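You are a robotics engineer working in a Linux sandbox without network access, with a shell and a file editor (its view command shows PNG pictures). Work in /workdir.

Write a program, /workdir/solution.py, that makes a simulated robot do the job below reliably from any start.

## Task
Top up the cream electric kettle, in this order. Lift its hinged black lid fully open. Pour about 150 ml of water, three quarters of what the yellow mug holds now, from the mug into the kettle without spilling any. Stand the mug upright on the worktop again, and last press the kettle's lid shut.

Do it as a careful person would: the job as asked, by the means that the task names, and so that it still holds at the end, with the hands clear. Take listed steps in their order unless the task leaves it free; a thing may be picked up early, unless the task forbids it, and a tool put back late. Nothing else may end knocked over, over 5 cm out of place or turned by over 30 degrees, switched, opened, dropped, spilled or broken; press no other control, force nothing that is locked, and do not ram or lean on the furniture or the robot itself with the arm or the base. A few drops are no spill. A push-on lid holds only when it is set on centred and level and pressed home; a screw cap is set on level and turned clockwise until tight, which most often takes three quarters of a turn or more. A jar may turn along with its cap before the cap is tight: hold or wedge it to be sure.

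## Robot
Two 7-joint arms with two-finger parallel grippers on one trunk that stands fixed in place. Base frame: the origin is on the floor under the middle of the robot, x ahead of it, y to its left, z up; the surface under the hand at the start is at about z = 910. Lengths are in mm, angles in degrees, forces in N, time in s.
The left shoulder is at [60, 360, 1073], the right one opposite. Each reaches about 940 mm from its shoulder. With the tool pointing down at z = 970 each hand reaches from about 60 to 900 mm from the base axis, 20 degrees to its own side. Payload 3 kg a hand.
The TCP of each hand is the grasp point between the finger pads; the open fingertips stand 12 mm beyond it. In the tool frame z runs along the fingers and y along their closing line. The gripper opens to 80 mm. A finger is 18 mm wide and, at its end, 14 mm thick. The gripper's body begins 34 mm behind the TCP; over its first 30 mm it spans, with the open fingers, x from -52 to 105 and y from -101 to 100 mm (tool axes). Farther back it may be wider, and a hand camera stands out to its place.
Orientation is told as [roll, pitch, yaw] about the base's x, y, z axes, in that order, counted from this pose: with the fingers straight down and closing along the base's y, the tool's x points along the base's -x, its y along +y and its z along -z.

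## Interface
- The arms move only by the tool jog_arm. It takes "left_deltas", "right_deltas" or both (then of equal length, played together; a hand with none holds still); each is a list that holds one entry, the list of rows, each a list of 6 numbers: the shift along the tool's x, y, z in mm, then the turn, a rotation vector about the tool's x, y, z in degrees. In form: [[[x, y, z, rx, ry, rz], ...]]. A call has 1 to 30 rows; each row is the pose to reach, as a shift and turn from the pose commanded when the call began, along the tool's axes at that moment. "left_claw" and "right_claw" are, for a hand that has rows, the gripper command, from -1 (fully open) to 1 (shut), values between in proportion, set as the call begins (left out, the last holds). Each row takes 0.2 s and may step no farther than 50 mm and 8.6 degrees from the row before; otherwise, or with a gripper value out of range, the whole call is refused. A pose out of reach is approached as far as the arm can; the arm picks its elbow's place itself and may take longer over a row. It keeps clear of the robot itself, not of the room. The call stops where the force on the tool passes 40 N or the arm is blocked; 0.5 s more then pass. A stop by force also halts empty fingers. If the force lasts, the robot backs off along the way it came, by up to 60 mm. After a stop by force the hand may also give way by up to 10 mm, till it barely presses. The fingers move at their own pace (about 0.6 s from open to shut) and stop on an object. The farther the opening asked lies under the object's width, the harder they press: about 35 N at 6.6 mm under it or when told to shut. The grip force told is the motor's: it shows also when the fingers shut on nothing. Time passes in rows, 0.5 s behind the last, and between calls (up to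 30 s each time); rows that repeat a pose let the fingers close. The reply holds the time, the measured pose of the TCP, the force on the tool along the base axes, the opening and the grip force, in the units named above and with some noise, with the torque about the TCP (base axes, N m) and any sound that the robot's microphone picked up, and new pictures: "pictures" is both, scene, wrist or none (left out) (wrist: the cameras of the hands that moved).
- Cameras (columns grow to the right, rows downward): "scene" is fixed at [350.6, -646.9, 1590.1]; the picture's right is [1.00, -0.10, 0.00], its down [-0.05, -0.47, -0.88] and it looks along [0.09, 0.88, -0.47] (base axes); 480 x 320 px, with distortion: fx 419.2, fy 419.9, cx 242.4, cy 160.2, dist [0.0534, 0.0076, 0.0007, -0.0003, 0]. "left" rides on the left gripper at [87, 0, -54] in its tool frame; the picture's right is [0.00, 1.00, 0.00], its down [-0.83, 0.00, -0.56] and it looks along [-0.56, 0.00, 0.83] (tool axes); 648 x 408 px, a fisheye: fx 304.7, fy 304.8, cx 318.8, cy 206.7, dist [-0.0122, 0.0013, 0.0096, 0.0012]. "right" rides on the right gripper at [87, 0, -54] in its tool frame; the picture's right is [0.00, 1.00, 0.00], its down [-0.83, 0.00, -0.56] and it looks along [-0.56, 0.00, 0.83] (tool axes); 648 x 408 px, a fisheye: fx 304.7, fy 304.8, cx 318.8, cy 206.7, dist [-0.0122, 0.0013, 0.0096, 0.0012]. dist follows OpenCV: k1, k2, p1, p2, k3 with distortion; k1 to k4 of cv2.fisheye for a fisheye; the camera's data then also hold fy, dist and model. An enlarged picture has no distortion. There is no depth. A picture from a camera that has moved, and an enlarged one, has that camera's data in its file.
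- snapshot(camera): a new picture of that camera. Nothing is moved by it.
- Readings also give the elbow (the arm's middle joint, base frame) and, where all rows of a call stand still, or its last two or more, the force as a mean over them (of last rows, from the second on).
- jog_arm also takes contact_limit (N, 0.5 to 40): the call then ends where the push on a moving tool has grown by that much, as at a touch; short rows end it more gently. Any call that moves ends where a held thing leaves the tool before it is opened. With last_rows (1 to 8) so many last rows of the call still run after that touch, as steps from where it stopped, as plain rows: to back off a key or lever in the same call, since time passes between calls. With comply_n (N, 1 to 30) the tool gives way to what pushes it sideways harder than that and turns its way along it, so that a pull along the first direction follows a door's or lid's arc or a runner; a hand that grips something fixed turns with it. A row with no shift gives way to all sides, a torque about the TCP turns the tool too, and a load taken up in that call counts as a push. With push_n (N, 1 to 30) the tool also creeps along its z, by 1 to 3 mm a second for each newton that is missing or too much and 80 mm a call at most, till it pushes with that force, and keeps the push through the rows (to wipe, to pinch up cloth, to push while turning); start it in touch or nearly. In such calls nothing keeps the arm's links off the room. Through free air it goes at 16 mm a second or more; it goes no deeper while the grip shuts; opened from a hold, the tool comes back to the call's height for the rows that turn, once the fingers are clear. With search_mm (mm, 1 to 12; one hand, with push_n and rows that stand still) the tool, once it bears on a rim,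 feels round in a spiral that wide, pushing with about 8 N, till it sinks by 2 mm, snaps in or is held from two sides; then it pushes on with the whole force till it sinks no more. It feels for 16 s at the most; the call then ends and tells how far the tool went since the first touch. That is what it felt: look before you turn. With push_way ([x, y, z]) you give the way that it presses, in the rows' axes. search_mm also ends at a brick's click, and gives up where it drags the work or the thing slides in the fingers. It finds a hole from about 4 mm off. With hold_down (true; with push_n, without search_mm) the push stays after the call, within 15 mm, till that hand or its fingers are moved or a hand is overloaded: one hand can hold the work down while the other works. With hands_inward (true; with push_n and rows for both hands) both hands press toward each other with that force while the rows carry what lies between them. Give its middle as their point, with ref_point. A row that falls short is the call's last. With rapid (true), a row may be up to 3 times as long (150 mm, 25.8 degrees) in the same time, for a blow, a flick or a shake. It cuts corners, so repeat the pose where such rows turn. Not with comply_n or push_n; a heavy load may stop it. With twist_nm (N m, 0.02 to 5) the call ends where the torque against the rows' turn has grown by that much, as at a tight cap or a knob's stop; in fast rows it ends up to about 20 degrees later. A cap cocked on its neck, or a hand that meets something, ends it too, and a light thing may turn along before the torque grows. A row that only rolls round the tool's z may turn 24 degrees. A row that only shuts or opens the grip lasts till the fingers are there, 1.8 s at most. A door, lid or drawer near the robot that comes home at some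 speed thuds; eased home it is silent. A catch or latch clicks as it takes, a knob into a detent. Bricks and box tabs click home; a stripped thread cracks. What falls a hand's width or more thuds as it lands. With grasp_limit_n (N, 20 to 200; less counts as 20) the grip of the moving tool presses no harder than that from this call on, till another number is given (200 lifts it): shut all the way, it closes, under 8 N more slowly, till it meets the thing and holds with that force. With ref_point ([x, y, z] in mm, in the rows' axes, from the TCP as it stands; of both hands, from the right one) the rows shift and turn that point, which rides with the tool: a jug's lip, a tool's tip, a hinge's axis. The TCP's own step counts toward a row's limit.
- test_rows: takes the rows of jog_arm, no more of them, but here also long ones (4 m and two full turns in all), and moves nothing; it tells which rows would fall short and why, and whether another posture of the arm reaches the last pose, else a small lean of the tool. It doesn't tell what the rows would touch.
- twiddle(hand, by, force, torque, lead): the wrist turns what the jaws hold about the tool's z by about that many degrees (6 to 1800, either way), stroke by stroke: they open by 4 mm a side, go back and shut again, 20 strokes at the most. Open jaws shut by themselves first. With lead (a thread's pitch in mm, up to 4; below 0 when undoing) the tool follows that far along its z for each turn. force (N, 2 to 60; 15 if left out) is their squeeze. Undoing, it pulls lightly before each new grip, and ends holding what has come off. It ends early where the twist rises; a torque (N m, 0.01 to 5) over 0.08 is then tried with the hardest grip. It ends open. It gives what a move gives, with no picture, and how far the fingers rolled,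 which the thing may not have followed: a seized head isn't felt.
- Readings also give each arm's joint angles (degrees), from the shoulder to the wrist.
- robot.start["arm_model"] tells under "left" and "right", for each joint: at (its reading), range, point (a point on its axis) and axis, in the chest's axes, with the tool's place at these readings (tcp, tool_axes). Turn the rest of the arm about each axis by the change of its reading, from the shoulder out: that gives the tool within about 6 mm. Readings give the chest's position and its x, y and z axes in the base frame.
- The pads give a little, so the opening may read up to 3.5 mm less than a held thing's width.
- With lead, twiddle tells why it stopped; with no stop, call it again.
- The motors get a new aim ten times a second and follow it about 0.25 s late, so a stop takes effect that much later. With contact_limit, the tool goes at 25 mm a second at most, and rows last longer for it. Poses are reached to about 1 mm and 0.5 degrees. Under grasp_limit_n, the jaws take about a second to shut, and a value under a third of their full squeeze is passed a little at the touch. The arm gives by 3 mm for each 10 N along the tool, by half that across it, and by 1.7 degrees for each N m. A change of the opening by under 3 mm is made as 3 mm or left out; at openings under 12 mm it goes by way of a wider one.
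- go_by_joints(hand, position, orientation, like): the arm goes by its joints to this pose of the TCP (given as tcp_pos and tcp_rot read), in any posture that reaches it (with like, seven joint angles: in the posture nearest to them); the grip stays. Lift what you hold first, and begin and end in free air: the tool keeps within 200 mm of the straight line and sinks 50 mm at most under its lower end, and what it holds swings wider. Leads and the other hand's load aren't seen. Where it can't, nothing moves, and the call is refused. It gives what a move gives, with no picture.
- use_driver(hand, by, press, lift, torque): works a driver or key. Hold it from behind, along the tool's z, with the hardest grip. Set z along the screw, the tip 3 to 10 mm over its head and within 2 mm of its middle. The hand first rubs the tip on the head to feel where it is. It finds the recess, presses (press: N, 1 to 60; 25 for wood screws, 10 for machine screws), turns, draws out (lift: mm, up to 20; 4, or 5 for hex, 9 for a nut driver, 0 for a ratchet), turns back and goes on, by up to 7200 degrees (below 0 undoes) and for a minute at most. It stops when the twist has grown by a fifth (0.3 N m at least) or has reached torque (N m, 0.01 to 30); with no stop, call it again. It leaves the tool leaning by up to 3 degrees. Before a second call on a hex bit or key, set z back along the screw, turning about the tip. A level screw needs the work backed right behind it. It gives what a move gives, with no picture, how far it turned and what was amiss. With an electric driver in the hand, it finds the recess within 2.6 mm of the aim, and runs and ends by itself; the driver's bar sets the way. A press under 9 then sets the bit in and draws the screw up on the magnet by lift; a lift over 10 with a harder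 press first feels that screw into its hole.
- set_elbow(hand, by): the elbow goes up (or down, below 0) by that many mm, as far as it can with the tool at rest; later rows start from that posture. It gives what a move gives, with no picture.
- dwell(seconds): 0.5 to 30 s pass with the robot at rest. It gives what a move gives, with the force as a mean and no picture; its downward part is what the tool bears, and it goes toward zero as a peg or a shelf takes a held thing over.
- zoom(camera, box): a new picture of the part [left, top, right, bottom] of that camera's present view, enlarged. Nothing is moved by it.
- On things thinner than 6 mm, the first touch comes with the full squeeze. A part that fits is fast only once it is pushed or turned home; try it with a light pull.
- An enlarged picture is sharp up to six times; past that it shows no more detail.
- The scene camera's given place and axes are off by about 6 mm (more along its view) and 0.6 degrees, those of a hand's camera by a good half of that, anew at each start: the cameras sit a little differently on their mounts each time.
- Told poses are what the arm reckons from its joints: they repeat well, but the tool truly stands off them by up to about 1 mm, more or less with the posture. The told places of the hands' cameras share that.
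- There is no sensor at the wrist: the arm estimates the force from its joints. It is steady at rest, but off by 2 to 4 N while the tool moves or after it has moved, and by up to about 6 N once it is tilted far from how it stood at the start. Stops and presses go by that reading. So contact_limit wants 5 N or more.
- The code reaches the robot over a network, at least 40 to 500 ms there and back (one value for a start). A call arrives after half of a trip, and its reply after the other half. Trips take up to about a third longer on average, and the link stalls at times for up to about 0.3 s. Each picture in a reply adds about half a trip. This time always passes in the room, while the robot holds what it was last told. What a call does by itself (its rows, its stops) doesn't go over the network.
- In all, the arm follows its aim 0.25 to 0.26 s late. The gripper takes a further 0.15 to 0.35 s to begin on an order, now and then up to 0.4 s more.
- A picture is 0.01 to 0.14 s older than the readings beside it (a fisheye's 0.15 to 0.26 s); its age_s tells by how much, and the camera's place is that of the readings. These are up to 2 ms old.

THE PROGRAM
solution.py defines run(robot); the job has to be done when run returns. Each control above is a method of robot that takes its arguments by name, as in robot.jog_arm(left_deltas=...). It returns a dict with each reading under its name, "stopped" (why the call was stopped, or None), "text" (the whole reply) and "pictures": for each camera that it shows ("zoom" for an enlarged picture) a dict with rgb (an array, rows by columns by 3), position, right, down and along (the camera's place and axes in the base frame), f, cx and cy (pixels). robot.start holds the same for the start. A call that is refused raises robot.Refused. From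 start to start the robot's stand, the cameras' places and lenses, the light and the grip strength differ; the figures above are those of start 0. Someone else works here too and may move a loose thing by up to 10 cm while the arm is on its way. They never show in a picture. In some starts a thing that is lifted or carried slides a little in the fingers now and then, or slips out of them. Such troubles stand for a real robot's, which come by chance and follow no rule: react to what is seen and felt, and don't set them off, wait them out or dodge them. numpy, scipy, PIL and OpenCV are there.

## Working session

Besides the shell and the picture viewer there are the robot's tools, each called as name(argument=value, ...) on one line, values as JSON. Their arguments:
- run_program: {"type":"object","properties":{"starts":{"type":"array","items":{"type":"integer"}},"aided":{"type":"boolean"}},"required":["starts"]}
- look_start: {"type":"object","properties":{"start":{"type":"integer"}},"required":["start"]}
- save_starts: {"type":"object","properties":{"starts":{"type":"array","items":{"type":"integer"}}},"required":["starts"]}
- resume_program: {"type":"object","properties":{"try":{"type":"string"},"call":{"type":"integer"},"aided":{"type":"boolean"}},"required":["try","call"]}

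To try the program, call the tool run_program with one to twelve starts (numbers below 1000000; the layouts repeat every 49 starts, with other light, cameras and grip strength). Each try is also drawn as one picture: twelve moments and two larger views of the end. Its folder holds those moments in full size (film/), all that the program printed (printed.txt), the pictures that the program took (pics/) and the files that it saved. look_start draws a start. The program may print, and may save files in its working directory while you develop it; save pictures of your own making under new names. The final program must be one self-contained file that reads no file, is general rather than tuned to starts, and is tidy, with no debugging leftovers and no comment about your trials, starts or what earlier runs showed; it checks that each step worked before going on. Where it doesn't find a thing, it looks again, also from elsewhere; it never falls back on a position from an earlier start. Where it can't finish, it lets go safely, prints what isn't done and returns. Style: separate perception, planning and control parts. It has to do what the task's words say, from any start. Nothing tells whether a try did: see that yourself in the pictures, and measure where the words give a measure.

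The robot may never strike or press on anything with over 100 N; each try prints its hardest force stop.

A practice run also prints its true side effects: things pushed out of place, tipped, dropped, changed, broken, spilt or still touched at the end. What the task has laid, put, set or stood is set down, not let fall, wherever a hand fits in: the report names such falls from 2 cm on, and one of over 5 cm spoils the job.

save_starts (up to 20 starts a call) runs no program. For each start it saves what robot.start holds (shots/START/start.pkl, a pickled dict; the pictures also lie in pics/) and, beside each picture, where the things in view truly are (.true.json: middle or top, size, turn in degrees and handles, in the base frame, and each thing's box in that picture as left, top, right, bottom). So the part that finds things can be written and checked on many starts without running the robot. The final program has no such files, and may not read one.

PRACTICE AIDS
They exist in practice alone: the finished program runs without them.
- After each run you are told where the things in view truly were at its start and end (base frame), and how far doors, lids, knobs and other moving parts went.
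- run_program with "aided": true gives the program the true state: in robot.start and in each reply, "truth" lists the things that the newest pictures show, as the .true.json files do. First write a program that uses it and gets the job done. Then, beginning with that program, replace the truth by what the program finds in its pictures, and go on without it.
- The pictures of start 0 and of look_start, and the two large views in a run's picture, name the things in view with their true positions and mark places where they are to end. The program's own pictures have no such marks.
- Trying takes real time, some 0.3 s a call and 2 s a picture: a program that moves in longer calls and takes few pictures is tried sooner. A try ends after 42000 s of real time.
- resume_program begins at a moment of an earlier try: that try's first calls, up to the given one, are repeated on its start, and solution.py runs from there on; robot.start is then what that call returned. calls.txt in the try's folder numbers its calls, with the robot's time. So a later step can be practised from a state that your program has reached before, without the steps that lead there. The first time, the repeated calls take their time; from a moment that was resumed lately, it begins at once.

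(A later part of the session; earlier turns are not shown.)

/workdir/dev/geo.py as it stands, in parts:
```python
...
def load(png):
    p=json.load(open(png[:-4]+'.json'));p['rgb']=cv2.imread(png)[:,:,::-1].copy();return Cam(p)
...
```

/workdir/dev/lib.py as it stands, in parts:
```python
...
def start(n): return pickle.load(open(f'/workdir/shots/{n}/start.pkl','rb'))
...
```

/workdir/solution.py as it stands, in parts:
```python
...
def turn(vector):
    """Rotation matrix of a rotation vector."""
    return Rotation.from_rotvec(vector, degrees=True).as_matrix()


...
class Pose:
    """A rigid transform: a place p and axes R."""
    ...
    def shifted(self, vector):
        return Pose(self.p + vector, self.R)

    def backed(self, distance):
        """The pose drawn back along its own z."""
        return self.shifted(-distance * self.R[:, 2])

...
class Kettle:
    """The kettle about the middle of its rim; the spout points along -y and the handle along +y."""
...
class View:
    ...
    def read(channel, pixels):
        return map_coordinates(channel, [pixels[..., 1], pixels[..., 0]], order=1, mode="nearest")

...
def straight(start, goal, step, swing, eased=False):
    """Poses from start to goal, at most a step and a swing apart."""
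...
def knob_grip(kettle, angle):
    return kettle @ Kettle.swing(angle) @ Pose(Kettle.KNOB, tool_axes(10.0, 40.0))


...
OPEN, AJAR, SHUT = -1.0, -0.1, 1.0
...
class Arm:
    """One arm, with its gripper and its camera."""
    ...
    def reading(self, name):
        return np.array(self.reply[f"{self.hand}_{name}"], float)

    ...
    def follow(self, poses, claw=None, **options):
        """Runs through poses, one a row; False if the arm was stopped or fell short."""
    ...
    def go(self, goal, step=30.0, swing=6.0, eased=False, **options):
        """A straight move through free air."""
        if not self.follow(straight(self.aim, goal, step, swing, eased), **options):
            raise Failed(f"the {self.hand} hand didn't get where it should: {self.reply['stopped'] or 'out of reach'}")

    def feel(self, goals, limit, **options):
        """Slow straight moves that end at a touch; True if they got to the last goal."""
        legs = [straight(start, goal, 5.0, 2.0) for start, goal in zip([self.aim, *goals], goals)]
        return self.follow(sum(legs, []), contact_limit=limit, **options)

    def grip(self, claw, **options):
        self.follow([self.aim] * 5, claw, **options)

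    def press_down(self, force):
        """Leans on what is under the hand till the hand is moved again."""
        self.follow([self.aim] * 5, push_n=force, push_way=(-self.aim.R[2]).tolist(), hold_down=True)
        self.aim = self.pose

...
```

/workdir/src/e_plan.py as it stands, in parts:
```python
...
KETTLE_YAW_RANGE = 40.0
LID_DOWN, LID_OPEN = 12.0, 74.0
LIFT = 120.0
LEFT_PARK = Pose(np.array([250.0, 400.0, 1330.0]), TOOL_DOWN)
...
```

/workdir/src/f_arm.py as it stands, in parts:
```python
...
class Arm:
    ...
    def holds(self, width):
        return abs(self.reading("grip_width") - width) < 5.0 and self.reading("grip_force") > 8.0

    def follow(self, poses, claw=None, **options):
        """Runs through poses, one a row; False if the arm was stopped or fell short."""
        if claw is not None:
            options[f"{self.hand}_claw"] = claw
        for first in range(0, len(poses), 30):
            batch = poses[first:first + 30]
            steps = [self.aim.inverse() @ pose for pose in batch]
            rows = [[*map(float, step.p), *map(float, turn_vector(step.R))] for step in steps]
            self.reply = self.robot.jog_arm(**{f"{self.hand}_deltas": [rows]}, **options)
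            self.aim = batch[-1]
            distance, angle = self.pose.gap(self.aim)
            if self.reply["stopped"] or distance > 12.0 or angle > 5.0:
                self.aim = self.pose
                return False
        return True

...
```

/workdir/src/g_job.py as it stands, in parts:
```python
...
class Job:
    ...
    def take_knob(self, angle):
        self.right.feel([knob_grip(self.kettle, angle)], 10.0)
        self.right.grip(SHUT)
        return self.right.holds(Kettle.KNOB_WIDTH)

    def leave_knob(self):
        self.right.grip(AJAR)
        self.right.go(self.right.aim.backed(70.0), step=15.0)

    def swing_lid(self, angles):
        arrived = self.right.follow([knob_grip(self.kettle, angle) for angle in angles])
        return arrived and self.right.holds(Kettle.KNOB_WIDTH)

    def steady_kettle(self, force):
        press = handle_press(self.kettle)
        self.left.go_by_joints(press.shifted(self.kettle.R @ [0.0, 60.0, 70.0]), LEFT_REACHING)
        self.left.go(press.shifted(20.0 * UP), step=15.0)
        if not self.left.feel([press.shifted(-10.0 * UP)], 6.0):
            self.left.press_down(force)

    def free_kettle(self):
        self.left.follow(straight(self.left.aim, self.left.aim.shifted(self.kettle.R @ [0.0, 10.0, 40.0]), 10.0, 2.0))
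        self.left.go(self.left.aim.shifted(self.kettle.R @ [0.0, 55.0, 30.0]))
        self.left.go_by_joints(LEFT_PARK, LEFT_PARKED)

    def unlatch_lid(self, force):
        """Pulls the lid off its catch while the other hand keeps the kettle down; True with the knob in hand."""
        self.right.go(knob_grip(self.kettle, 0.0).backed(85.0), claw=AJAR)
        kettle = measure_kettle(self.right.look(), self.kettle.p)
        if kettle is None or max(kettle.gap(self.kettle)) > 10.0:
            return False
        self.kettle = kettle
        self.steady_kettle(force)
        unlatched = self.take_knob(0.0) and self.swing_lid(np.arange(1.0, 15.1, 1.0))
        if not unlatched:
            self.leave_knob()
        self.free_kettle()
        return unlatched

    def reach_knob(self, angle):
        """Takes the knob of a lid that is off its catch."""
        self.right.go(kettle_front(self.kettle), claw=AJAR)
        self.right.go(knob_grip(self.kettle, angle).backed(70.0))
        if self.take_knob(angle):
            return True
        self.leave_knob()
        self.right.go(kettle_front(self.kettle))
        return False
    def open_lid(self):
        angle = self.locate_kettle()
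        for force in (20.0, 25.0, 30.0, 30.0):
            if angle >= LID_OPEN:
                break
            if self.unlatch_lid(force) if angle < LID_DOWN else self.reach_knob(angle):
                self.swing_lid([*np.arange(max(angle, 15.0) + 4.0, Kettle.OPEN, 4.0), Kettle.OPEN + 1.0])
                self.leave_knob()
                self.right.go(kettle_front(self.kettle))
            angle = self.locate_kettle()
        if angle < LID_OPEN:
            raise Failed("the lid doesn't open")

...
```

resume_program(try="024_start39", call=11, aided=true)

```text
start 39: the program ran to its end; ended at 290 s after 107 calls; force stops 0; side effects: kettle lid is still touched; kettle is still touched; picture: runs/025_start39/film.png
truly, at the start (base frame, mm): kettle lid middle [669.0, -85.0, 1125.0], turned to -0.0 degrees (shut 0.0, open 82.0); mug middle [449.0, 64.0, 956.0], turned -60.0 degrees; kettle middle [670.0, -57.0, 1024.0], turned 90.0 degrees; cooker side unit worktop top [638.0, -1200.0, 910.0], turned -90.0 degrees
truly, at the end (base frame, mm): kettle lid middle [669.0, -88.0, 1133.0], turned to -0.0 degrees (shut 0.0, open 82.0); mug middle [449.0, 64.0, 956.0], turned -60.0 degrees; kettle middle [666.0, -76.0, 1029.0], turned 90.0 degrees; kettle switch middle [760.0, -65.0, 948.0], turned to -0.0 degrees (shut 0.0, open 14.0); kettle base middle [670.0, -88.0, 921.0], turned 90.0 degrees; kettle base plug middle [944.0, 30.0, 1100.0], turned -90.0 degrees; tea bag middle [793.0, 125.0, 918.0], turned -88.0 degrees; kettle base cord middle [876.0, 0.0, 948.0]; kettle base socket switch middle [941.0, 30.0, 1163.0], turned to 10.0 degrees (shut -10.0, open 10.0); tea bag dish middle [830.0, 120.0, 925.0], turned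 -90.0 degrees; tea bag middle [845.0, 124.0, 918.0], turned -93.0 degrees; teaspoon middle [420.0, -110.0, 917.0], turned 80.0 degrees; toaster socket switch middle [941.0, -350.0, 1163.0], turned to 10.0 degrees (shut -10.0, open 10.0); toaster lever middle [651.0, -450.0, 1036.0], slid to -0.0 (shut 0.0, open 76.0); toaster plug middle [944.0, -350.0, 1100.0], turned -90.0 degrees; toaster middle [682.0, -450.0, 1005.0], turned -90.0 degrees
truly, parts that move: kettle lid turns from 0 (shut) to 82 (open) degrees: -0 at the start, -0 to 0.1 on the way, -0 at the end; kettle switch turns from 0 (shut) to 14 (open) degrees: 0 at the start, 0 to 0 on the way, -0 at the end; kettle base socket switch turns from -10 (shut) to 10 (open) degrees: 10 at the start, 10 to 10 on the way, 10 at the end; toaster lever slides from 0 (shut) to 76 (open) mm: -0 at the start, -0 to -0 on the way, -0 at the end; toaster socket switch turns from -10 (shut) to 10 (open) degrees: 10 at the start, 10 to 10 on the way, 10 at the end
```

```bash
cd /workdir; cp dev/candidate1.py solution.py; cat runs/025_start39/log.txt | cut -c1-220
```

```text
twist 0 lean 0 L 6.0 F [  2.2  -1.  -11.2] M [-0.11, 0.01, -0.01] w 22.7 L [671.1, 4.3, 1129.4] [0.7, 0.3, 5.7] lid 0.1 [671.0, -64.0, 1028.0] 6 False None
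   back F [ 1.5 -4.6 10.7] M [-0.44, -0.19, -0.12] w 22.7 L [669.7, 2.3, 1130.2] [1.1, -1.9, 4.8] lid -0.0 [671.0, -67.0, 1027.0] 4 False None
twist 0 lean 0 L 10.0 F [ 1.7 -2.6 -9. ] M [-0.06, -0.13, -0.07] w 22.7 L [671.5, 5.3, 1129.5] [-0.3, 3.8, 11.6] lid 0.1 [671.0, -64.0, 1028.0] 6 False None
   back F [ 1.7 -4.5 15.5] M [-0.41, 0.08, -0.14] w 22.7 L [669.7, 1.4, 1130.2] [-0.1, -3.8, 12.0] lid -0.0 [670.0, -67.0, 1027.0] 4 False None
twist 0 lean 0 L 14.0 F [ 1.  -0.4 -7.3] M [-0.12, 0.17, -0.38] w 22.7 L [671.7, 6.1, 1129.3] [-0.1, 2.8, 12.7] lid 0.1 [670.0, -65.0, 1028.0] 6 False None
   back F [ 1.8 -3.7 14.6] M [-0.35, 0.14, -0.1] w 22.7 L [670.0, 2.1, 1130.0] [-0.1, -2.4, 14.6] lid -0.0 [670.0, -67.0, 1027.0] 4 False None
twist 0 lean 0 L 18.0 F [ 1.4 -3.3 -7.3] M [0.0, -0.16, -0.06] w 22.7 L [671.9, 6.7, 1129.1] [-0.4, 5.0, 19.3] lid 0.1 [670.0, -65.0, 1028.0] 6 False None
   back F [ 0.5 -2.8 12.7] M [-0.37, -0.1, 0.02] w 22.7 L [670.4, 2.3, 1129.8] [1.5, -2.7, 18.5] lid -0.0 [669.0, -67.0, 1027.0] 5 False None
twist 0 lean 0 L 22.0 F [ 0.2 -0.1 -6.3] M [0.02, -0.17, -0.23] w 22.7 L [672.0, 6.5, 1128.9] [0.4, 5.5, 21.9] lid 0.1 [669.0, -65.0, 1028.0] 6 False None
   back F [ 2.3 -3.6 15. ] M [-0.24, 0.0, 0.13] w 22.7 L [670.7, 2.8, 1129.8] [1.1, -1.8, 22.6] lid -0.0 [669.0, -67.0, 1027.0] 5 False None
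twist 0 lean 0 L 26.0 F [ 0.2  0.  -5.9] M [-0.04, -0.02, -0.25] w 22.7 L [671.8, 6.6, 1128.9] [0.2, 4.6, 26.9] lid 0.1 [669.0, -66.0, 1028.0] 6 False None
   back F [ 3.2 -1.7 13.3] M [-0.35, -0.07, -0.31] w 22.7 L [670.1, 2.7, 1129.4] [0.1, -1.5, 24.9] lid -0.0 [668.0, -68.0, 1027.0] 5 False None
twist 0 lean 0 L 30.0 F [ 0.5  0.3 -5.6] M [-0.07, -0.2, -0.27] w 22.7 L [671.1, 6.9, 1128.3] [-2.7, 7.3, 30.0] lid 0.1 [668.0, -67.0, 1028.0] 7 False None
   back F [ 0.1  0.  13. ] M [-0.23, -0.09, -0.16] w 22.7 L [669.5, 2.9, 1128.9] [-0.3, -1.4, 31.6] lid -0.0 [667.0, -69.0, 1028.0] 6 False None
twist 5 lean 0 L 6.0 F [ 2.   0.2 -4. ] M [0.41, -0.05, -0.15] w 22.7 L [671.2, 4.6, 1128.2] [0.4, 1.8, 6.3] lid 0.1 [668.0, -67.0, 1028.0] 7 False None
   back F [-1.2 -2.3 12.4] M [-0.31, 0.02, -0.15] w 22.7 L [669.8, 2.5, 1129.4] [0.3, -1.8, 5.2] lid -0.0 [667.0, -70.0, 1028.0] 6 False None
twist 5 lean 0 L 10.0 F [ 0.4  0.  -5.8] M [0.47, 0.07, -0.22] w 22.7 L [671.2, 5.4, 1128.5] [-0.6, 5.0, 10.0] lid 0.1 [668.0, -67.0, 1028.0] 7 False None
   back F [ 0.9 -3.8 14.7] M [-0.4, 0.2, 0.06] w 22.7 L [669.8, 1.5, 1129.2] [1.4, -3.6, 9.1] lid -0.0 [667.0, -70.0, 1028.0] 6 False None
twist 5 lean 0 L 14.0 F [ 1.5 -2.2 -4.9] M [0.4, 0.04, -0.04] w 22.7 L [670.7, 6.4, 1128.2] [-1.1, 6.9, 14.7] lid 0.1 [667.0, -68.0, 1029.0] 8 False None
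   back F [ 1.4 -1.4 13.4] M [-0.37, 0.0, -0.19] w 22.7 L [669.8, 2.6, 1128.9] [0.5, -1.8, 15.5] lid -0.0 [667.0, -70.0, 1028.0] 6 False None
twist 5 lean 0 L 18.0 F [ 1.9 -2.5 -4.1] M [0.45, 0.07, -0.01] w 22.7 L [671.7, 6.5, 1127.7] [-0.7, 6.5, 16.7] lid 0.1 [668.0, -69.0, 1029.0] 8 False None
   back F [ 1.8 -2.8 14.3] M [-0.35, -0.12, 0.01] w 22.7 L [670.2, 2.3, 1128.7] [1.9, -1.2, 18.1] lid -0.0 [667.0, -71.0, 1028.0] 7 False None
twist 5 lean 0 L 22.0 F [ 2.2  0.3 -3.3] M [0.29, -0.12, -0.18] w 22.7 L [671.0, 6.5, 1127.5] [-0.4, 6.2, 21.0] lid 0.1 [667.0, -70.0, 1029.0] 8 False None
   back F [-0.3  1.3 11.8] M [-0.43, -0.01, -0.06] w 22.7 L [670.0, 2.7, 1128.2] [0.9, -0.2, 21.6] lid -0.0 [666.0, -72.0, 1028.0] 7 False None
twist 5 lean 0 L 26.0 F [ 0.2  1.4 -4.3] M [0.37, -0.09, -0.24] w 22.7 L [670.9, 6.9, 1127.3] [-3.6, 8.3, 26.3] lid 0.1 [667.0, -70.0, 1029.0] 8 False None
   back F [ 1.  -0.3 13.7] M [-0.36, 0.03, -0.06] w 22.7 L [670.2, 3.4, 1128.2] [0.5, 0.0, 26.1] lid -0.0 [666.0, -72.0, 1028.0] 7 False None
twist 5 lean 0 L 30.0 F [ 0.8  1.8 -4.3] M [0.36, 0.08, -0.05] w 22.7 L [671.0, 6.9, 1127.2] [-3.6, 6.9, 28.4] lid 0.1 [667.0, -70.0, 1029.0] 9 False None
   back F [ 0.  0. 13.] M [-0.27, -0.11, -0.06] w 22.7 L [670.0, 2.9, 1127.9] [0.7, -1.4, 30.7] lid -0.0 [666.0, -73.0, 1029.0] 8 False None
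twist 0 lean 3 L 6.0 F [ 2.  -1.7 -2.5] M [0.16, -0.13, -0.24] w 23.0 L [671.4, 4.6, 1126.8] [0.4, 4.0, 7.5] lid 0.1 [667.0, -69.0, 1029.0] 9 False None
   back F [ 2.4 -4.1 15. ] M [-0.09, 0.04, 0.01] w 22.7 L [669.8, 1.9, 1128.1] [0.6, -2.6, 7.7] lid -0.0 [667.0, -72.0, 1029.0] 8 False None
twist 0 lean 3 L 10.0 F [ 2.4  0.2 -2.5] M [0.13, 0.09, -0.1] w 22.7 L [671.2, 5.7, 1127.0] [1.3, 4.1, 9.6] lid 0.1 [667.0, -69.0, 1029.0] 9 False None
   back F [ 0.2  1.4 14.8] M [-0.53, -0.15, -0.3] w 22.7 L [669.6, 1.0, 1128.2] [0.5, -2.7, 11.9] lid -0.0 [667.0, -72.0, 1029.0] 8 False None
twist 0 lean 3 L 14.0 F [ 2.1 -3.9 -2.7] M [0.03, -0.15, -0.24] w 22.7 L [671.4, 6.0, 1126.9] [-0.5, 5.6, 12.6] lid 0.1 [667.0, -69.0, 1029.0] 9 False None
   back F [ 0.1 -3.3 18.1] M [-0.22, 0.09, 0.0] w 22.7 L [669.7, 1.7, 1128.0] [1.6, -3.1, 15.6] lid -0.0 [667.0, -72.0, 1029.0] 8 False None
twist 0 lean 3 L 18.0 F [ 2.3 -4.3 -0.6] M [0.33, -0.02, -0.06] w 22.7 L [671.5, 6.9, 1126.7] [-1.9, 7.3, 17.3] lid 0.1 [667.0, -69.0, 1029.0] 9 False None
   back F [ 0.4 -0.3 14.2] M [-0.22, 0.03, -0.25] w 22.7 L [670.2, 2.1, 1127.9] [1.5, -3.0, 18.0] lid -0.0 [667.0, -72.0, 1029.0] 8 False None
twist 0 lean 3 L 22.0 F [-1.5 -0.6 -1.4] M [0.05, -0.19, -0.26] w 22.7 L [671.8, 7.0, 1126.3] [-1.7, 6.9, 20.6] lid 0.1 [667.0, -70.0, 1030.0] 10 False None
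   back F [ 1.8 -1.5 17.1] M [-0.11, 0.02, -0.06] w 22.7 L [670.2, 2.1, 1127.6] [0.6, -2.1, 23.4] lid -0.0 [666.0, -72.0, 1029.0] 8 False None
twist 0 lean 3 L 26.0 F [ 0.9 -2.5 -2. ] M [0.32, -0.15, -0.25] w 22.7 L [671.7, 7.1, 1126.2] [-0.4, 7.3, 25.4] lid 0.1 [667.0, -70.0, 1030.0] 10 False None
   back F [ 0.3  1.1 14.1] M [-0.32, -0.12, -0.33] w 22.7 L [670.1, 2.6, 1127.3] [0.6, -0.7, 24.8] lid -0.0 [666.0, -72.0, 1029.0] 8 False None
twist 0 lean 3 L 30.0 F [1.4 0.1 0. ] M [0.14, -0.01, -0.4] w 22.7 L [671.6, 7.5, 1125.9] [-0.8, 7.3, 32.2] lid 0.0 [666.0, -70.0, 1030.0] 10 False None
   back F [ 1.4  2.  16.1] M [-0.29, 0.2, -0.17] w 22.7 L [669.9, 2.6, 1127.2] [1.7, -1.9, 32.7] lid -0.0 [666.0, -73.0, 1029.0] 9 False None
twist 5 lean 3 L 6.0 F [ 2.4 -0.4 -1.5] M [0.49, -0.39, -0.21] w 22.7 L [671.4, 5.0, 1126.3] [2.0, 3.4, 7.4] lid 0.1 [667.0, -71.0, 1030.0] 10 False None
   back F [ 1.8 -3.4 17.2] M [-0.22, 0.13, -0.03] w 22.7 L [669.6, 1.6, 1127.8] [0.7, -2.2, 6.1] lid -0.0 [666.0, -75.0, 1029.0] 8 False None
twist 5 lean 3 L 10.0 F [ 0.2 -2.1  1.7] M [0.48, -0.16, -0.18] w 22.7 L [671.4, 6.1, 1126.4] [1.3, 4.9, 9.1] lid 0.1 [667.0, -71.0, 1030.0] 10 False None
   back F [ 2.7 -2.  19.6] M [-0.16, 0.12, -0.07] w 22.7 L [669.7, 1.3, 1127.7] [-0.5, -2.8, 11.4] lid -0.0 [666.0, -74.0, 1029.0] 8 False None
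twist 5 lean 3 L 14.0 F [ 0.3 -1.5  0. ] M [0.41, -0.27, -0.17] w 22.7 L [671.9, 7.3, 1126.3] [1.1, 6.7, 13.4] lid 0.1 [666.0, -71.0, 1030.0] 10 False None
   back F [ 1.  -0.9 15.8] M [-0.31, -0.19, -0.15] w 22.7 L [670.2, 2.0, 1127.4] [0.5, -0.8, 15.0] lid -0.0 [666.0, -74.0, 1029.0] 8 False None
twist 5 lean 3 L 18.0 F [ 1.5 -1.3  2.5] M [0.66, 0.18, -0.29] w 22.7 L [672.0, 7.4, 1126.0] [1.8, 7.6, 17.2] lid 0.1 [666.0, -71.0, 1030.0] 10 False None
   back F [ 1.   2.2 16. ] M [-0.2, -0.16, -0.38] w 22.7 L [670.1, 2.1, 1127.5] [3.3, -2.3, 18.8] lid -0.0 [666.0, -74.0, 1029.0] 8 False None
twist 5 lean 3 L 22.0 F [-0.4  0.5  0. ] M [0.34, -0.19, -0.35] w 22.7 L [672.2, 7.1, 1126.0] [0.3, 7.5, 20.8] lid 0.1 [666.0, -71.0, 1030.0] 10 False None
   back F [ 0.  -0.5 15.6] M [-0.13, -0.02, -0.05] w 22.7 L [670.4, 1.9, 1127.1] [1.4, -1.6, 22.6] lid -0.0 [666.0, -74.0, 1029.0] 9 False None
twist 5 lean 3 L 26.0 F [0.7 1.8 0.3] M [0.11, -0.02, -0.03] w 22.7 L [672.0, 7.1, 1125.9] [1.1, 5.4, 26.4] lid 0.1 [666.0, -71.0, 1030.0] 10 False None
   back F [ 1.9  3.1 17. ] M [-0.32, -0.01, -0.13] w 22.7 L [669.8, 2.0, 1127.3] [1.5, -2.5, 27.5] lid -0.0 [666.0, -74.0, 1029.0] 9 False None
twist 5 lean 3 L 30.0 F [-0.8  2.2  3.3] M [0.48, 0.01, -0.3] w 22.7 L [671.6, 6.9, 1125.7] [0.1, 4.8, 28.9] lid 0.1 [666.0, -72.0, 1030.0] 10 False None
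   back F [ 1.7  2.5 17.3] M [-0.04, 0.02, -0.05] w 22.7 L [669.7, 1.7, 1127.0] [2.4, -3.9, 31.6] lid -0.0 [665.0, -75.0, 1029.0] 9 False None
twist 0 lean -3 L 6.0 F [-0.7  1.4 -1.6] M [0.09, -0.01, -0.27] w 23.0 L [671.1, 4.2, 1127.1] [-1.2, 2.2, 5.7] lid 0.1 [666.0, -75.0, 1029.0] 9 False None
   back F [-2.6 -2.1 16.1] M [-0.34, -0.1, -0.18] w 22.7 L [669.8, 2.3, 1127.7] [0.7, -2.1, 5.7] lid -0.0 [666.0, -76.0, 1029.0] 8 False None
twist 0 lean -3 L 10.0 F [ 1.  -0.5 -1.5] M [0.13, -0.01, -0.23] w 22.7 L [671.1, 4.8, 1126.8] [-1.0, 2.8, 9.3] lid 0.1 [666.0, -75.0, 1029.0] 9 False None
   back F [ 1.2 -4.2 16.8] M [-0.24, -0.01, -0.17] w 22.7 L [670.0, 2.4, 1127.4] [1.1, -1.4, 10.5] lid -0.0 [666.0, -76.0, 1029.0] 8 False None
twist 0 lean -3 L 14.0 F [ 1.9  1.  -2.5] M [0.3, 0.29, -0.08] w 22.7 L [670.6, 5.2, 1126.6] [-0.4, 3.0, 15.0] lid 0.1 [667.0, -74.0, 1029.0] 9 False None
   back F [ 1.1 -2.1 16.3] M [-0.25, -0.08, -0.15] w 22.7 L [669.6, 2.4, 1127.3] [0.0, -0.5, 13.1] lid -0.0 [666.0, -76.0, 1029.0] 8 False None
twist 0 lean -3 L 18.0 F [ 2.2  1.5 -1.6] M [0.16, -0.09, -0.42] w 22.7 L [670.9, 5.0, 1126.5] [-2.8, 3.7, 16.8] lid 0.1 [667.0, -75.0, 1029.0] 9 False None
   back F [ 0.4 -2.2 15.6] M [-0.15, -0.22, -0.15] w 22.7 L [669.9, 2.9, 1126.9] [0.1, -1.1, 16.9] lid -0.0 [666.0, -76.0, 1029.0] 9 False None
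twist 0 lean -3 L 22.0 F [-0.9  1.9 -0.7] M [0.13, -0.01, -0.07] w 22.7 L [671.1, 5.5, 1126.5] [-2.3, 3.8, 21.7] lid 0.1 [666.0, -75.0, 1029.0] 9 False None
   back F [ 1.7 -0.6 16.6] M [-0.26, 0.08, -0.1] w 22.7 L [670.2, 3.0, 1126.9] [0.2, 0.3, 22.4] lid -0.0 [666.0, -76.0, 1029.0] 9 False None
twist 0 lean -3 L 26.0 F [ 1.6  1.7 -1.6] M [0.32, 0.0, -0.03] w 22.7 L [671.4, 5.7, 1126.3] [-0.8, 4.9, 25.0] lid 0.1 [666.0, -75.0, 1030.0] 10 False None
   back F [ 0.1  0.3 15.8] M [-0.12, -0.07, 0.16] w 22.7 L [670.4, 3.1, 1126.8] [0.4, -0.9, 25.6] lid -0.0 [666.0, -76.0, 1029.0] 9 False None
twist 0 lean -3 L 30.0 F [ 1.1  2.7 -0.8] M [0.22, -0.02, -0.17] w 22.7 L [671.3, 5.5, 1126.1] [-0.7, 3.7, 28.0] lid 0.1 [666.0, -75.0, 1030.0] 10 False None
   back F [ 1.7  1.5 17.3] M [-0.23, -0.01, -0.18] w 22.7 L [670.4, 3.2, 1126.7] [1.2, 0.2, 29.0] lid -0.0 [666.0, -76.0, 1029.0] 9 False None
```

```bash
cd /workdir; cat > dev/x_latch3.py <<'EOF'


def run(robot):
    left, right = Arm(robot, 'left'), Arm(robot, 'right')
    T = {t['name']: t for t in robot.start['truth']}
    c = T['kettle']['centre']
    kettle = Pose(np.array([c[0], c[1] - 31.0, 1122.0]), np.eye(3))
    log = open('log.txt', 'w', buffering=1)
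    slack = right.reading('wrist_force')
    def state(tag, r=None):
        r = r or right.reply
        T = {t['name']: t for t in r['truth']}
        print(tag, 'F', np.round(np.array(r['right_wrist_force']) - slack, 1), 'Mx', r['right_torque'][0], 'L', r['left_tcp_pos'][1:], r['left_wrist_force'][1:], 'lid', T['kettle lid']['now'], T['kettle']['centre'], T['kettle']['tilt'], 'click' in r['text'], file=log)
        return T['kettle lid']['now']
    def pose(a, twist, lean):
        s = min(a / 3.0, 1.0)
        g = knob_grip(kettle, a)
        return Pose(g.p + [0.0, s * lean, 0.0], turn([-s * twist, 0.0, 0.0]) @ g.R)
    right.feel([knob_grip(kettle, 0.0)], 10.0)
    right.grip(SHUT)
    twist, lean = VARIANT
    for L in (26.0, 22.0, 18.0, 15.0, 12.0, 9.0, 6.0):
        left.press_down(L)
        right.follow([pose(a, twist, lean) for a in [*range(1, 9), 8, 8]])
        lid = state(f'twist {twist} lean {lean} L {L}')
        if lid < 2:
            break
        right.follow([pose(a, twist, lean) for a in range(7, 0, -1)])
        right.feel([knob_grip(kettle, -4.0)], 20.0)
        state('   shut')
        right.grip(AJAR)
        right.go(knob_grip(kettle, 0.0))
        right.grip(SHUT)
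    left.follow(straight(left.aim, left.aim.shifted([0.0, 5.0, 20.0]), 3.0, 2.0))
    state('left up', left.reply)
    right.follow([pose(a, twist, lean) for a in range(7, -1, -1)])
    state('back')
    right.grip(AJAR)
    state('let go')
    right.go(right.aim.backed(70.0), step=15.0)
    state('away')
EOF
(cat src/*.py dev/x_latch3.py; echo 'VARIANT = (0, 0)') > solution.py
```

```text
(no output)
```

resume_program(try="024_start39", call=11, aided=true)

```text
start 39: the program ran to its end; ended at 96 s after 36 calls; force stops 0; side effects: none; picture: runs/026_start39/film.png
truly, at the start (base frame, mm): kettle lid middle [669.0, -85.0, 1125.0], turned to -0.0 degrees (shut 0.0, open 82.0); mug middle [449.0, 64.0, 956.0], turned -60.0 degrees; kettle middle [670.0, -57.0, 1024.0], turned 90.0 degrees; cooker side unit worktop top [638.0, -1200.0, 910.0], turned -90.0 degrees
truly, at the end (base frame, mm): kettle lid middle [671.0, -83.0, 1125.0], turned to -0.0 degrees (shut 0.0, open 82.0); mug middle [449.0, 64.0, 956.0], turned -60.0 degrees; kettle middle [671.0, -55.0, 1024.0], turned 90.0 degrees; kettle switch middle [768.0, -30.0, 948.0], turned to 0.0 degrees (shut 0.0, open 14.0); kettle base middle [670.0, -88.0, 921.0], turned 90.0 degrees; kettle base plug middle [944.0, 30.0, 1100.0], turned -90.0 degrees; kettle base socket switch middle [941.0, 30.0, 1163.0], turned to 10.0 degrees (shut -10.0, open 10.0); tea bag middle [793.0, 125.0, 918.0], turned -88.0 degrees; kettle base cord middle [876.0, 0.0, 948.0]; tea bag dish middle [830.0, 120.0, 925.0], turned -90.0 degrees; tea bag middle [845.0, 124.0, 918.0], turned -93.0 degrees; teaspoon middle [420.0, -110.0, 917.0], turned 80.0 degrees; toaster middle [682.0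, -450.0, 1005.0], turned -90.0 degrees; toaster socket switch middle [941.0, -350.0, 1163.0], turned to 10.0 degrees (shut -10.0, open 10.0); toaster plug middle [944.0, -350.0, 1100.0], turned -90.0 degrees; frying pan middle [552.0, 281.0, 963.0], turned -60.0 degrees
truly, parts that move: kettle lid turns from 0 (shut) to 82 (open) degrees: -0 at the start, -0 to 6.6 on the way, -0 at the end; kettle switch turns from 0 (shut) to 14 (open) degrees: 0 at the start, 0 to 0 on the way, 0 at the end; kettle base socket switch turns from -10 (shut) to 10 (open) degrees: 10 at the start, 10 to 10 on the way, 10 at the end; toaster cancel button slides from 0 (shut) to 2 (open) mm: -0 at the start, -0 to -0 on the way, -0 at the end; toaster socket switch turns from -10 (shut) to 10 (open) degrees: 10 at the start, 10 to 10 on the way, 10 at the end
```

```bash
cd /workdir; cat runs/026_start39/log.txt | cut -c1-200; (cat src/*.py dev/x_latch3.py; echo 'VARIANT = (5, 0)') > solution.py
```

```text
twist 0 lean 0 L 26.0 F [2.  0.  0.2] Mx -0.45 L [3.8, 1131.5] [0.9, 26.1] lid 6.5 [670.0, -57.0, 1024.0] 0 False
   shut F [ 2.2  0.2 12.1] Mx -0.3 L [3.2, 1131.5] [-0.9, 25.7] lid -0.0 [670.0, -57.0, 1024.0] 0 True
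twist 0 lean 0 L 22.0 F [ 3.7 -2.3  3.2] Mx 0.0 L [2.9, 1131.5] [-1.2, 22.2] lid 6.4 [670.0, -57.0, 1024.0] 0 False
   shut F [ 1.6  0.4 13.8] Mx -0.28 L [2.9, 1131.4] [-2.0, 21.8] lid -0.0 [670.0, -57.0, 1024.0] 0 True
twist 0 lean 0 L 18.0 F [ 4.1 -2.1 -0.3] Mx -0.27 L [3.4, 1131.4] [-1.5, 18.0] lid 6.0 [670.0, -57.0, 1024.0] 0 False
   shut F [ 2.7 -0.5 11.9] Mx -0.3 L [2.8, 1131.5] [-2.7, 17.9] lid -0.0 [670.0, -57.0, 1024.0] 0 True
twist 0 lean 0 L 15.0 F [ 3.5 -2.9 -2.1] Mx -0.22 L [2.9, 1131.4] [-0.6, 16.3] lid 6.6 [670.0, -57.0, 1024.0] 0 False
   shut F [ 1.7  0.1 13.5] Mx -0.32 L [2.9, 1131.5] [-2.2, 15.0] lid -0.0 [670.0, -57.0, 1024.0] 0 True
twist 0 lean 0 L 12.0 F [ -0.3   0.2 -11.4] Mx -0.03 L [3.8, 1130.4] [0.5, 12.1] lid 0.1 [671.0, -60.0, 1026.0] 3 False
left up F [ 1.9  1.2 -9.7] Mx -0.36 L [7.5, 1145.0] [0.5, -1.5] lid 0.1 [671.0, -62.0, 1027.0] 4 False
back F [2.5 1.9 3.5] Mx -0.32 L [7.7, 1145.1] [0.6, -1.6] lid -0.0 [671.0, -55.0, 1024.0] 0 False
let go F [ 0.  -0.3  3.7] Mx 0.07 L [7.7, 1145.2] [0.6, -1.5] lid -0.0 [671.0, -55.0, 1024.0] 0 False
away F [2.3 0.7 1.4] Mx -0.2 L [7.7, 1145.1] [0.2, -0.8] lid -0.0 [671.0, -55.0, 1024.0] 0 False
```

resume_program(try="024_start39", call=11, aided=true)

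```text
start 39: the program ran to its end; ended at 113 s after 43 calls; force stops 0; side effects: none; picture: runs/027_start39/film.png
truly, at the start (base frame, mm): kettle lid middle [669.0, -85.0, 1125.0], turned to -0.0 degrees (shut 0.0, open 82.0); mug middle [449.0, 64.0, 956.0], turned -60.0 degrees; kettle middle [670.0, -57.0, 1024.0], turned 90.0 degrees; cooker side unit worktop top [638.0, -1200.0, 910.0], turned -90.0 degrees
truly, at the end (base frame, mm): kettle lid middle [670.0, -84.0, 1125.0], turned to -0.0 degrees (shut 0.0, open 82.0); mug middle [449.0, 64.0, 956.0], turned -60.0 degrees; kettle middle [670.0, -56.0, 1024.0], turned 90.0 degrees; kettle switch middle [767.0, -32.0, 948.0], turned to 0.0 degrees (shut 0.0, open 14.0); kettle base middle [670.0, -88.0, 921.0], turned 90.0 degrees; kettle base plug middle [944.0, 30.0, 1100.0], turned -90.0 degrees; kettle base socket switch middle [941.0, 30.0, 1163.0], turned to 10.0 degrees (shut -10.0, open 10.0); tea bag middle [793.0, 125.0, 918.0], turned -88.0 degrees; kettle base cord middle [876.0, 0.0, 948.0]; tea bag dish middle [830.0, 120.0, 925.0], turned -90.0 degrees; tea bag middle [845.0, 124.0, 918.0], turned -93.0 degrees; teaspoon middle [420.0, -110.0, 917.0], turned 80.0 degrees; toaster middle [682.0, -450.0, 1005.0], turned -90.0 degrees; toaster socket switch middle [941.0, -350.0, 1163.0], turned to 10.0 degrees (shut -10.0, open 10.0); toaster plug middle [944.0, -350.0, 1100.0], turned -90.0 degrees; frying pan middle [552.0, 281.0, 963.0], turned -60.0 degrees
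truly, parts that move: kettle lid turns from 0 (shut) to 82 (open) degrees: -0 at the start, -0 to 5.4 on the way, -0 at the end; kettle switch turns from 0 (shut) to 14 (open) degrees: 0 at the start, 0 to 0 on the way, 0 at the end; kettle base socket switch turns from -10 (shut) to 10 (open) degrees: 10 at the start, 10 to 10 on the way, 10 at the end; toaster cancel button slides from 0 (shut) to 2 (open) mm: -0 at the start, -0 to -0 on the way, -0 at the end; toaster socket switch turns from -10 (shut) to 10 (open) degrees: 10 at the start, 10 to 10 on the way, 10 at the end
```

```bash
cd /workdir; cat runs/027_start39/log.txt | cut -c1-200; (cat src/*.py dev/x_latch3.py; echo 'VARIANT = (5, 3)') > solution.py
```

```text
twist 5 lean 0 L 26.0 F [ 1.4  0.6 -2.2] Mx -0.45 L [3.7, 1131.5] [0.2, 26.6] lid 5.2 [670.0, -57.0, 1024.0] 0 False
   shut F [ 2.2  3.2 11.4] Mx -0.54 L [3.1, 1131.5] [-0.6, 25.5] lid -0.0 [670.0, -57.0, 1024.0] 0 True
twist 5 lean 0 L 22.0 F [ 2.  -3.4  0.8] Mx -0.14 L [3.6, 1131.5] [0.5, 22.1] lid 5.1 [670.0, -57.0, 1024.0] 0 False
   shut F [ 1.5 -0.6 13.9] Mx -0.38 L [2.8, 1131.6] [-1.7, 21.8] lid -0.0 [670.0, -57.0, 1024.0] 0 True
twist 5 lean 0 L 18.0 F [ 3.2 -0.1 -2. ] Mx -0.28 L [2.9, 1131.4] [-0.2, 17.3] lid 5.4 [670.0, -57.0, 1024.0] 0 False
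   shut F [ 3.3  0.7 13.4] Mx -0.41 L [2.7, 1131.5] [-1.1, 17.6] lid -0.0 [670.0, -57.0, 1024.0] 0 True
twist 5 lean 0 L 15.0 F [ 0.1 -1.8 -2. ] Mx -0.19 L [3.0, 1131.4] [-2.1, 14.7] lid 5.2 [670.0, -57.0, 1024.0] 0 False
   shut F [ 3.6 -1.2 16.2] Mx -0.33 L [2.7, 1131.5] [-3.0, 14.1] lid -0.0 [670.0, -57.0, 1024.0] 0 True
twist 5 lean 0 L 12.0 F [ 1.4 -2.   0.9] Mx -0.17 L [3.1, 1131.4] [-0.5, 11.8] lid 5.2 [670.0, -57.0, 1024.0] 0 False
   shut F [ 0.7 -1.  14.9] Mx -0.21 L [2.5, 1131.5] [-1.9, 11.5] lid -0.0 [670.0, -57.0, 1024.0] 0 False
twist 5 lean 0 L 9.0 F [ 0.6  0.4 -8.2] Mx -0.12 L [4.2, 1130.5] [0.0, 9.6] lid 0.1 [670.0, -60.0, 1026.0] 3 False
left up F [ 1.5  0.9 -9. ] Mx -0.14 L [7.9, 1146.0] [1.2, -1.7] lid 0.1 [670.0, -61.0, 1026.0] 3 False
back F [2.6 1.8 4.6] Mx -0.13 L [7.9, 1145.9] [0.8, -1.5] lid -0.0 [670.0, -56.0, 1024.0] 0 False
let go F [ 0.8 -1.   0.1] Mx 0.09 L [7.8, 1146.0] [0.8, -1.4] lid -0.0 [670.0, -56.0, 1024.0] 0 False
away F [ 3.1 -0.1  1.8] Mx 0.02 L [7.8, 1145.9] [0.8, -1.1] lid -0.0 [670.0, -56.0, 1024.0] 0 False
```

resume_program(try="024_start39", call=11, aided=true)

```text
start 39: the program ran to its end; ended at 112 s after 43 calls; force stops 0; side effects: none; picture: runs/028_start39/film.png
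truly, at the start (base frame, mm): kettle lid middle [669.0, -85.0, 1125.0], turned to -0.0 degrees (shut 0.0, open 82.0); mug middle [449.0, 64.0, 956.0], turned -60.0 degrees; kettle middle [670.0, -57.0, 1024.0], turned 90.0 degrees; cooker side unit worktop top [638.0, -1200.0, 910.0], turned -90.0 degrees
truly, at the end (base frame, mm): kettle lid middle [672.0, -84.0, 1125.0], turned to -0.0 degrees (shut 0.0, open 82.0); mug middle [449.0, 64.0, 956.0], turned -60.0 degrees; kettle middle [672.0, -56.0, 1024.0], turned 91.0 degrees; kettle switch middle [768.0, -30.0, 948.0], turned to 0.0 degrees (shut 0.0, open 14.0); kettle base middle [670.0, -88.0, 921.0], turned 90.0 degrees; kettle base plug middle [944.0, 30.0, 1100.0], turned -90.0 degrees; kettle base socket switch middle [941.0, 30.0, 1163.0], turned to 10.0 degrees (shut -10.0, open 10.0); tea bag middle [793.0, 125.0, 918.0], turned -88.0 degrees; kettle base cord middle [876.0, 0.0, 948.0]; tea bag dish middle [830.0, 120.0, 925.0], turned -90.0 degrees; tea bag middle [845.0, 124.0, 918.0], turned -93.0 degrees; teaspoon middle [420.0, -110.0, 917.0], turned 80.0 degrees; toaster middle [682.0, -450.0, 1005.0], turned -90.0 degrees; toaster socket switch middle [941.0, -350.0, 1163.0], turned to 10.0 degrees (shut -10.0, open 10.0); toaster plug middle [944.0, -350.0, 1100.0], turned -90.0 degrees; frying pan middle [552.0, 281.0, 963.0], turned -60.0 degrees
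truly, parts that move: kettle lid turns from 0 (shut) to 82 (open) degrees: -0 at the start, -0 to 5.8 on the way, -0 at the end; kettle switch turns from 0 (shut) to 14 (open) degrees: 0 at the start, 0 to 0 on the way, 0 at the end; kettle base socket switch turns from -10 (shut) to 10 (open) degrees: 10 at the start, 10 to 10 on the way, 10 at the end; toaster cancel button slides from 0 (shut) to 2 (open) mm: -0 at the start, -0 to -0 on the way, -0 at the end; toaster socket switch turns from -10 (shut) to 10 (open) degrees: 10 at the start, 10 to 10 on the way, 10 at the end
```

```bash
cd /workdir; cp dev/candidate1.py solution.py; cat runs/028_start39/log.txt | cut -c1-200
```

```text
twist 5 lean 3 L 26.0 F [ 1.1 -4.5 -1.3] Mx -0.52 L [5.1, 1131.4] [4.2, 25.8] lid 5.8 [670.0, -56.0, 1024.0] 1 False
   shut F [-0.9 -1.3 12.9] Mx -0.44 L [3.5, 1131.3] [0.5, 25.7] lid -0.0 [670.0, -57.0, 1024.0] 0 True
twist 5 lean 3 L 22.0 F [ 1.2 -4.4  1.2] Mx -0.39 L [4.8, 1131.4] [3.9, 22.8] lid 4.6 [670.0, -56.0, 1024.0] 1 False
   shut F [ 2.9  0.8 13.7] Mx -0.29 L [3.3, 1131.4] [-0.3, 22.6] lid -0.0 [670.0, -57.0, 1024.0] 0 True
twist 5 lean 3 L 18.0 F [ 1.3 -4.4 -3. ] Mx -0.27 L [4.2, 1131.3] [2.3, 17.2] lid 4.5 [670.0, -56.0, 1024.0] 1 False
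   shut F [ 1.4 -2.8 12.9] Mx -0.39 L [1.7, 1131.3] [-3.0, 17.6] lid -0.0 [670.0, -57.0, 1024.0] 0 True
twist 5 lean 3 L 15.0 F [-0.5 -3.3 -1.4] Mx -0.35 L [3.9, 1131.1] [0.5, 14.0] lid 4.3 [671.0, -56.0, 1025.0] 1 False
   shut F [4.7 3.1 9.1] Mx -0.52 L [1.8, 1131.3] [-4.0, 15.5] lid -0.0 [671.0, -57.0, 1024.0] 0 True
twist 5 lean 3 L 12.0 F [-0.2 -1.4 -1.3] Mx -0.49 L [3.2, 1131.4] [0.2, 12.0] lid 4.5 [671.0, -55.0, 1024.0] 1 False
   shut F [ 3.4  1.6 10.8] Mx -0.45 L [1.8, 1131.4] [-3.9, 12.5] lid -0.0 [671.0, -56.0, 1024.0] 0 True
twist 5 lean 3 L 9.0 F [ -0.2   1.5 -12.6] Mx 0.07 L [4.6, 1130.8] [2.7, 9.9] lid 0.2 [671.0, -55.0, 1025.0] 2 False
left up F [ 0.9  0.4 -8.8] Mx -0.2 L [7.7, 1146.2] [-0.5, -2.0] lid 0.1 [672.0, -56.0, 1026.0] 3 False
back F [2.2 2.3 3.8] Mx -0.33 L [8.0, 1146.3] [-0.3, -2.1] lid -0.0 [672.0, -56.0, 1024.0] 0 False
let go F [ 1.5 -0.4  1. ] Mx -0.1 L [8.0, 1146.2] [-0.6, -2.0] lid -0.0 [672.0, -56.0, 1024.0] 0 False
away F [ 0.7 -0.3  1.8] Mx -0.17 L [8.0, 1146.1] [-0.4, -1.9] lid -0.0 [672.0, -56.0, 1024.0] 0 False
```

```bash
cd /workdir; python3 - <<'EOF'
import re,glob,numpy as np
out=[]
for f in sorted(glob.glob('runs/*/log.txt')):
    L=[l for l in open(f) if l.startswith('#')]
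    idx=[i for i,l in enumerate(L) if 'hold_down' in l]
    if not idx: continue
    i=idx[0]
    try:
        F=lambda l: eval(re.search(r'F=(\[[^\]]*\])',l).group(1))
        st=[l for l in L[:i] if ' right ' in l][-1]
        if '[15]' not in L[i+3]: continue
        out.append((F(L[i+3])[2]-F(st)[2],F(L[i+3])[2]-F(L[i+1])[2],F(L[i+3])[2]))
    except Exception as e: pass
o=np.array(out); print(len(o)); print(o.mean(0).round(1),o.std(0).round(1),o.min(0),o.max(0))
EOF
cat src/a_head.py | head -40
```

```text
50
[-1.7 -2.1 -1.1] [1.9 2.1 2.2] [-6.1 -7.1 -5.9] [1.9 2.8 4. ]
"""Top up the kettle: open its lid, pour in three quarters of the mug, stand the mug back, shut the lid.

Lengths are in mm, angles in degrees, forces in N and volumes in ml.
"""
from dataclasses import dataclass

import cv2
import numpy as np
from scipy.ndimage import gaussian_filter1d, map_coordinates
from scipy.optimize import least_squares
from scipy.spatial.transform import Rotation

# ======================================================================================
# Geometry
# ======================================================================================

UP = np.array([0.0, 0.0, 1.0])
TOOL_DOWN = np.diag([-1.0, 1.0, -1.0])


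def turn(vector):
    """Rotation matrix of a rotation vector."""
    return Rotation.from_rotvec(vector, degrees=True).as_matrix()


def turn_vector(matrix):
    return Rotation.from_matrix(matrix).as_rotvec(degrees=True)


def bearing(azimuth):
    """Level unit vector(s) at an azimuth."""
    a = np.radians(azimuth)
    return np.stack([np.cos(a), np.sin(a), np.zeros_like(a)], axis=-1)


def azimuth_of(vector):
    return float(np.degrees(np.arctan2(vector[1], vector[0])))


def wrap(angle):
```

```bash
cd /workdir; python3 - <<'EOF'
p='src/g_job.py'; s=open(p).read()
def rep(a,b):
    global s
    assert s.count(a)==1,a
    s=s.replace(a,b)
rep("def steady_kettle(self, force):","def steady_kettle(self):")
rep("self.left.press_down(force)","self.left.press_down(HOLD_DOWN)")
rep("def unlatch_lid(self, force):","def unlatch_lid(self):")
rep('''        self.kettle = kettle
        self.steady_kettle(force)
        unlatched = self.take_knob(0.0) and self.swing_lid(np.arange(1.0, 15.1, 1.0))
        if not unlatched:
            self.leave_knob()
        self.free_kettle()
        return unlatched
''','''        self.kettle = kettle
        unloaded = self.right.load()
        self.steady_kettle()
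        pulled = self.take_knob(0.0) and self.swing_lid([*np.arange(1.0, LID_FREED), *[LID_FREED] * 3])
        unlatched = pulled and self.right.load() - unloaded < CATCH_LOAD
        self.free_kettle()
        if not unlatched:
            self.lower_knob()
        return unlatched

    def lower_knob(self):
        """Lets go of a lid that is still on its catch, once the kettle is back on its base."""
        if self.right.holds(Kettle.KNOB_WIDTH):
            self.right.follow(straight(self.right.aim, knob_grip(self.kettle, 0.0), 1.5, 1.0))
        self.leave_knob()
''')
rep('''        for force in (20.0, 25.0, 30.0, 30.0):
            if angle >= LID_OPEN:
                break
            if self.unlatch_lid(force) if angle < LID_DOWN else self.reach_knob(angle):
                self.swing_lid([*np.arange(max(angle, 15.0) + 4.0, Kettle.OPEN, 4.0), Kettle.OPEN + 1.0])
''','''        for _ in range(4):
            if angle >= LID_OPEN:
                break
            if self.unlatch_lid() if angle < LID_DOWN else self.reach_knob(angle):
                self.swing_lid([*np.arange(max(angle, LID_FREED) + 4.0, Kettle.OPEN, 4.0), Kettle.OPEN + 1.0])
''')
open(p,'w').write(s)
p='src/f_arm.py'; s=open(p).read()
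rep('''    def follow(self, poses''','''    def load(self):
        """The force that pulls the hand down."""
        return -self.reading("wrist_force")[2]

    def follow(self, poses''')
open(p,'w').write(s)
p='src/e_plan.py'; s=open(p).read()
rep("LID_DOWN, LID_OPEN = 12.0, 74.0\n","LID_FREED, LID_DOWN, LID_OPEN = 10.0, 12.0, 74.0\nHOLD_DOWN, CATCH_LOAD = 30.0, 10.0\n")
open(p,'w').write(s)
EOF
cat > dev/x_weak.py <<'EOF'


_press, _forces = Arm.press_down, [12.0]
Arm.press_down = lambda self, force: _press(self, _forces.pop() if _forces else force)
EOF
dev/build.sh spy; cat dev/x_weak.py >> solution.py
```

```text
1136 solution.py
```

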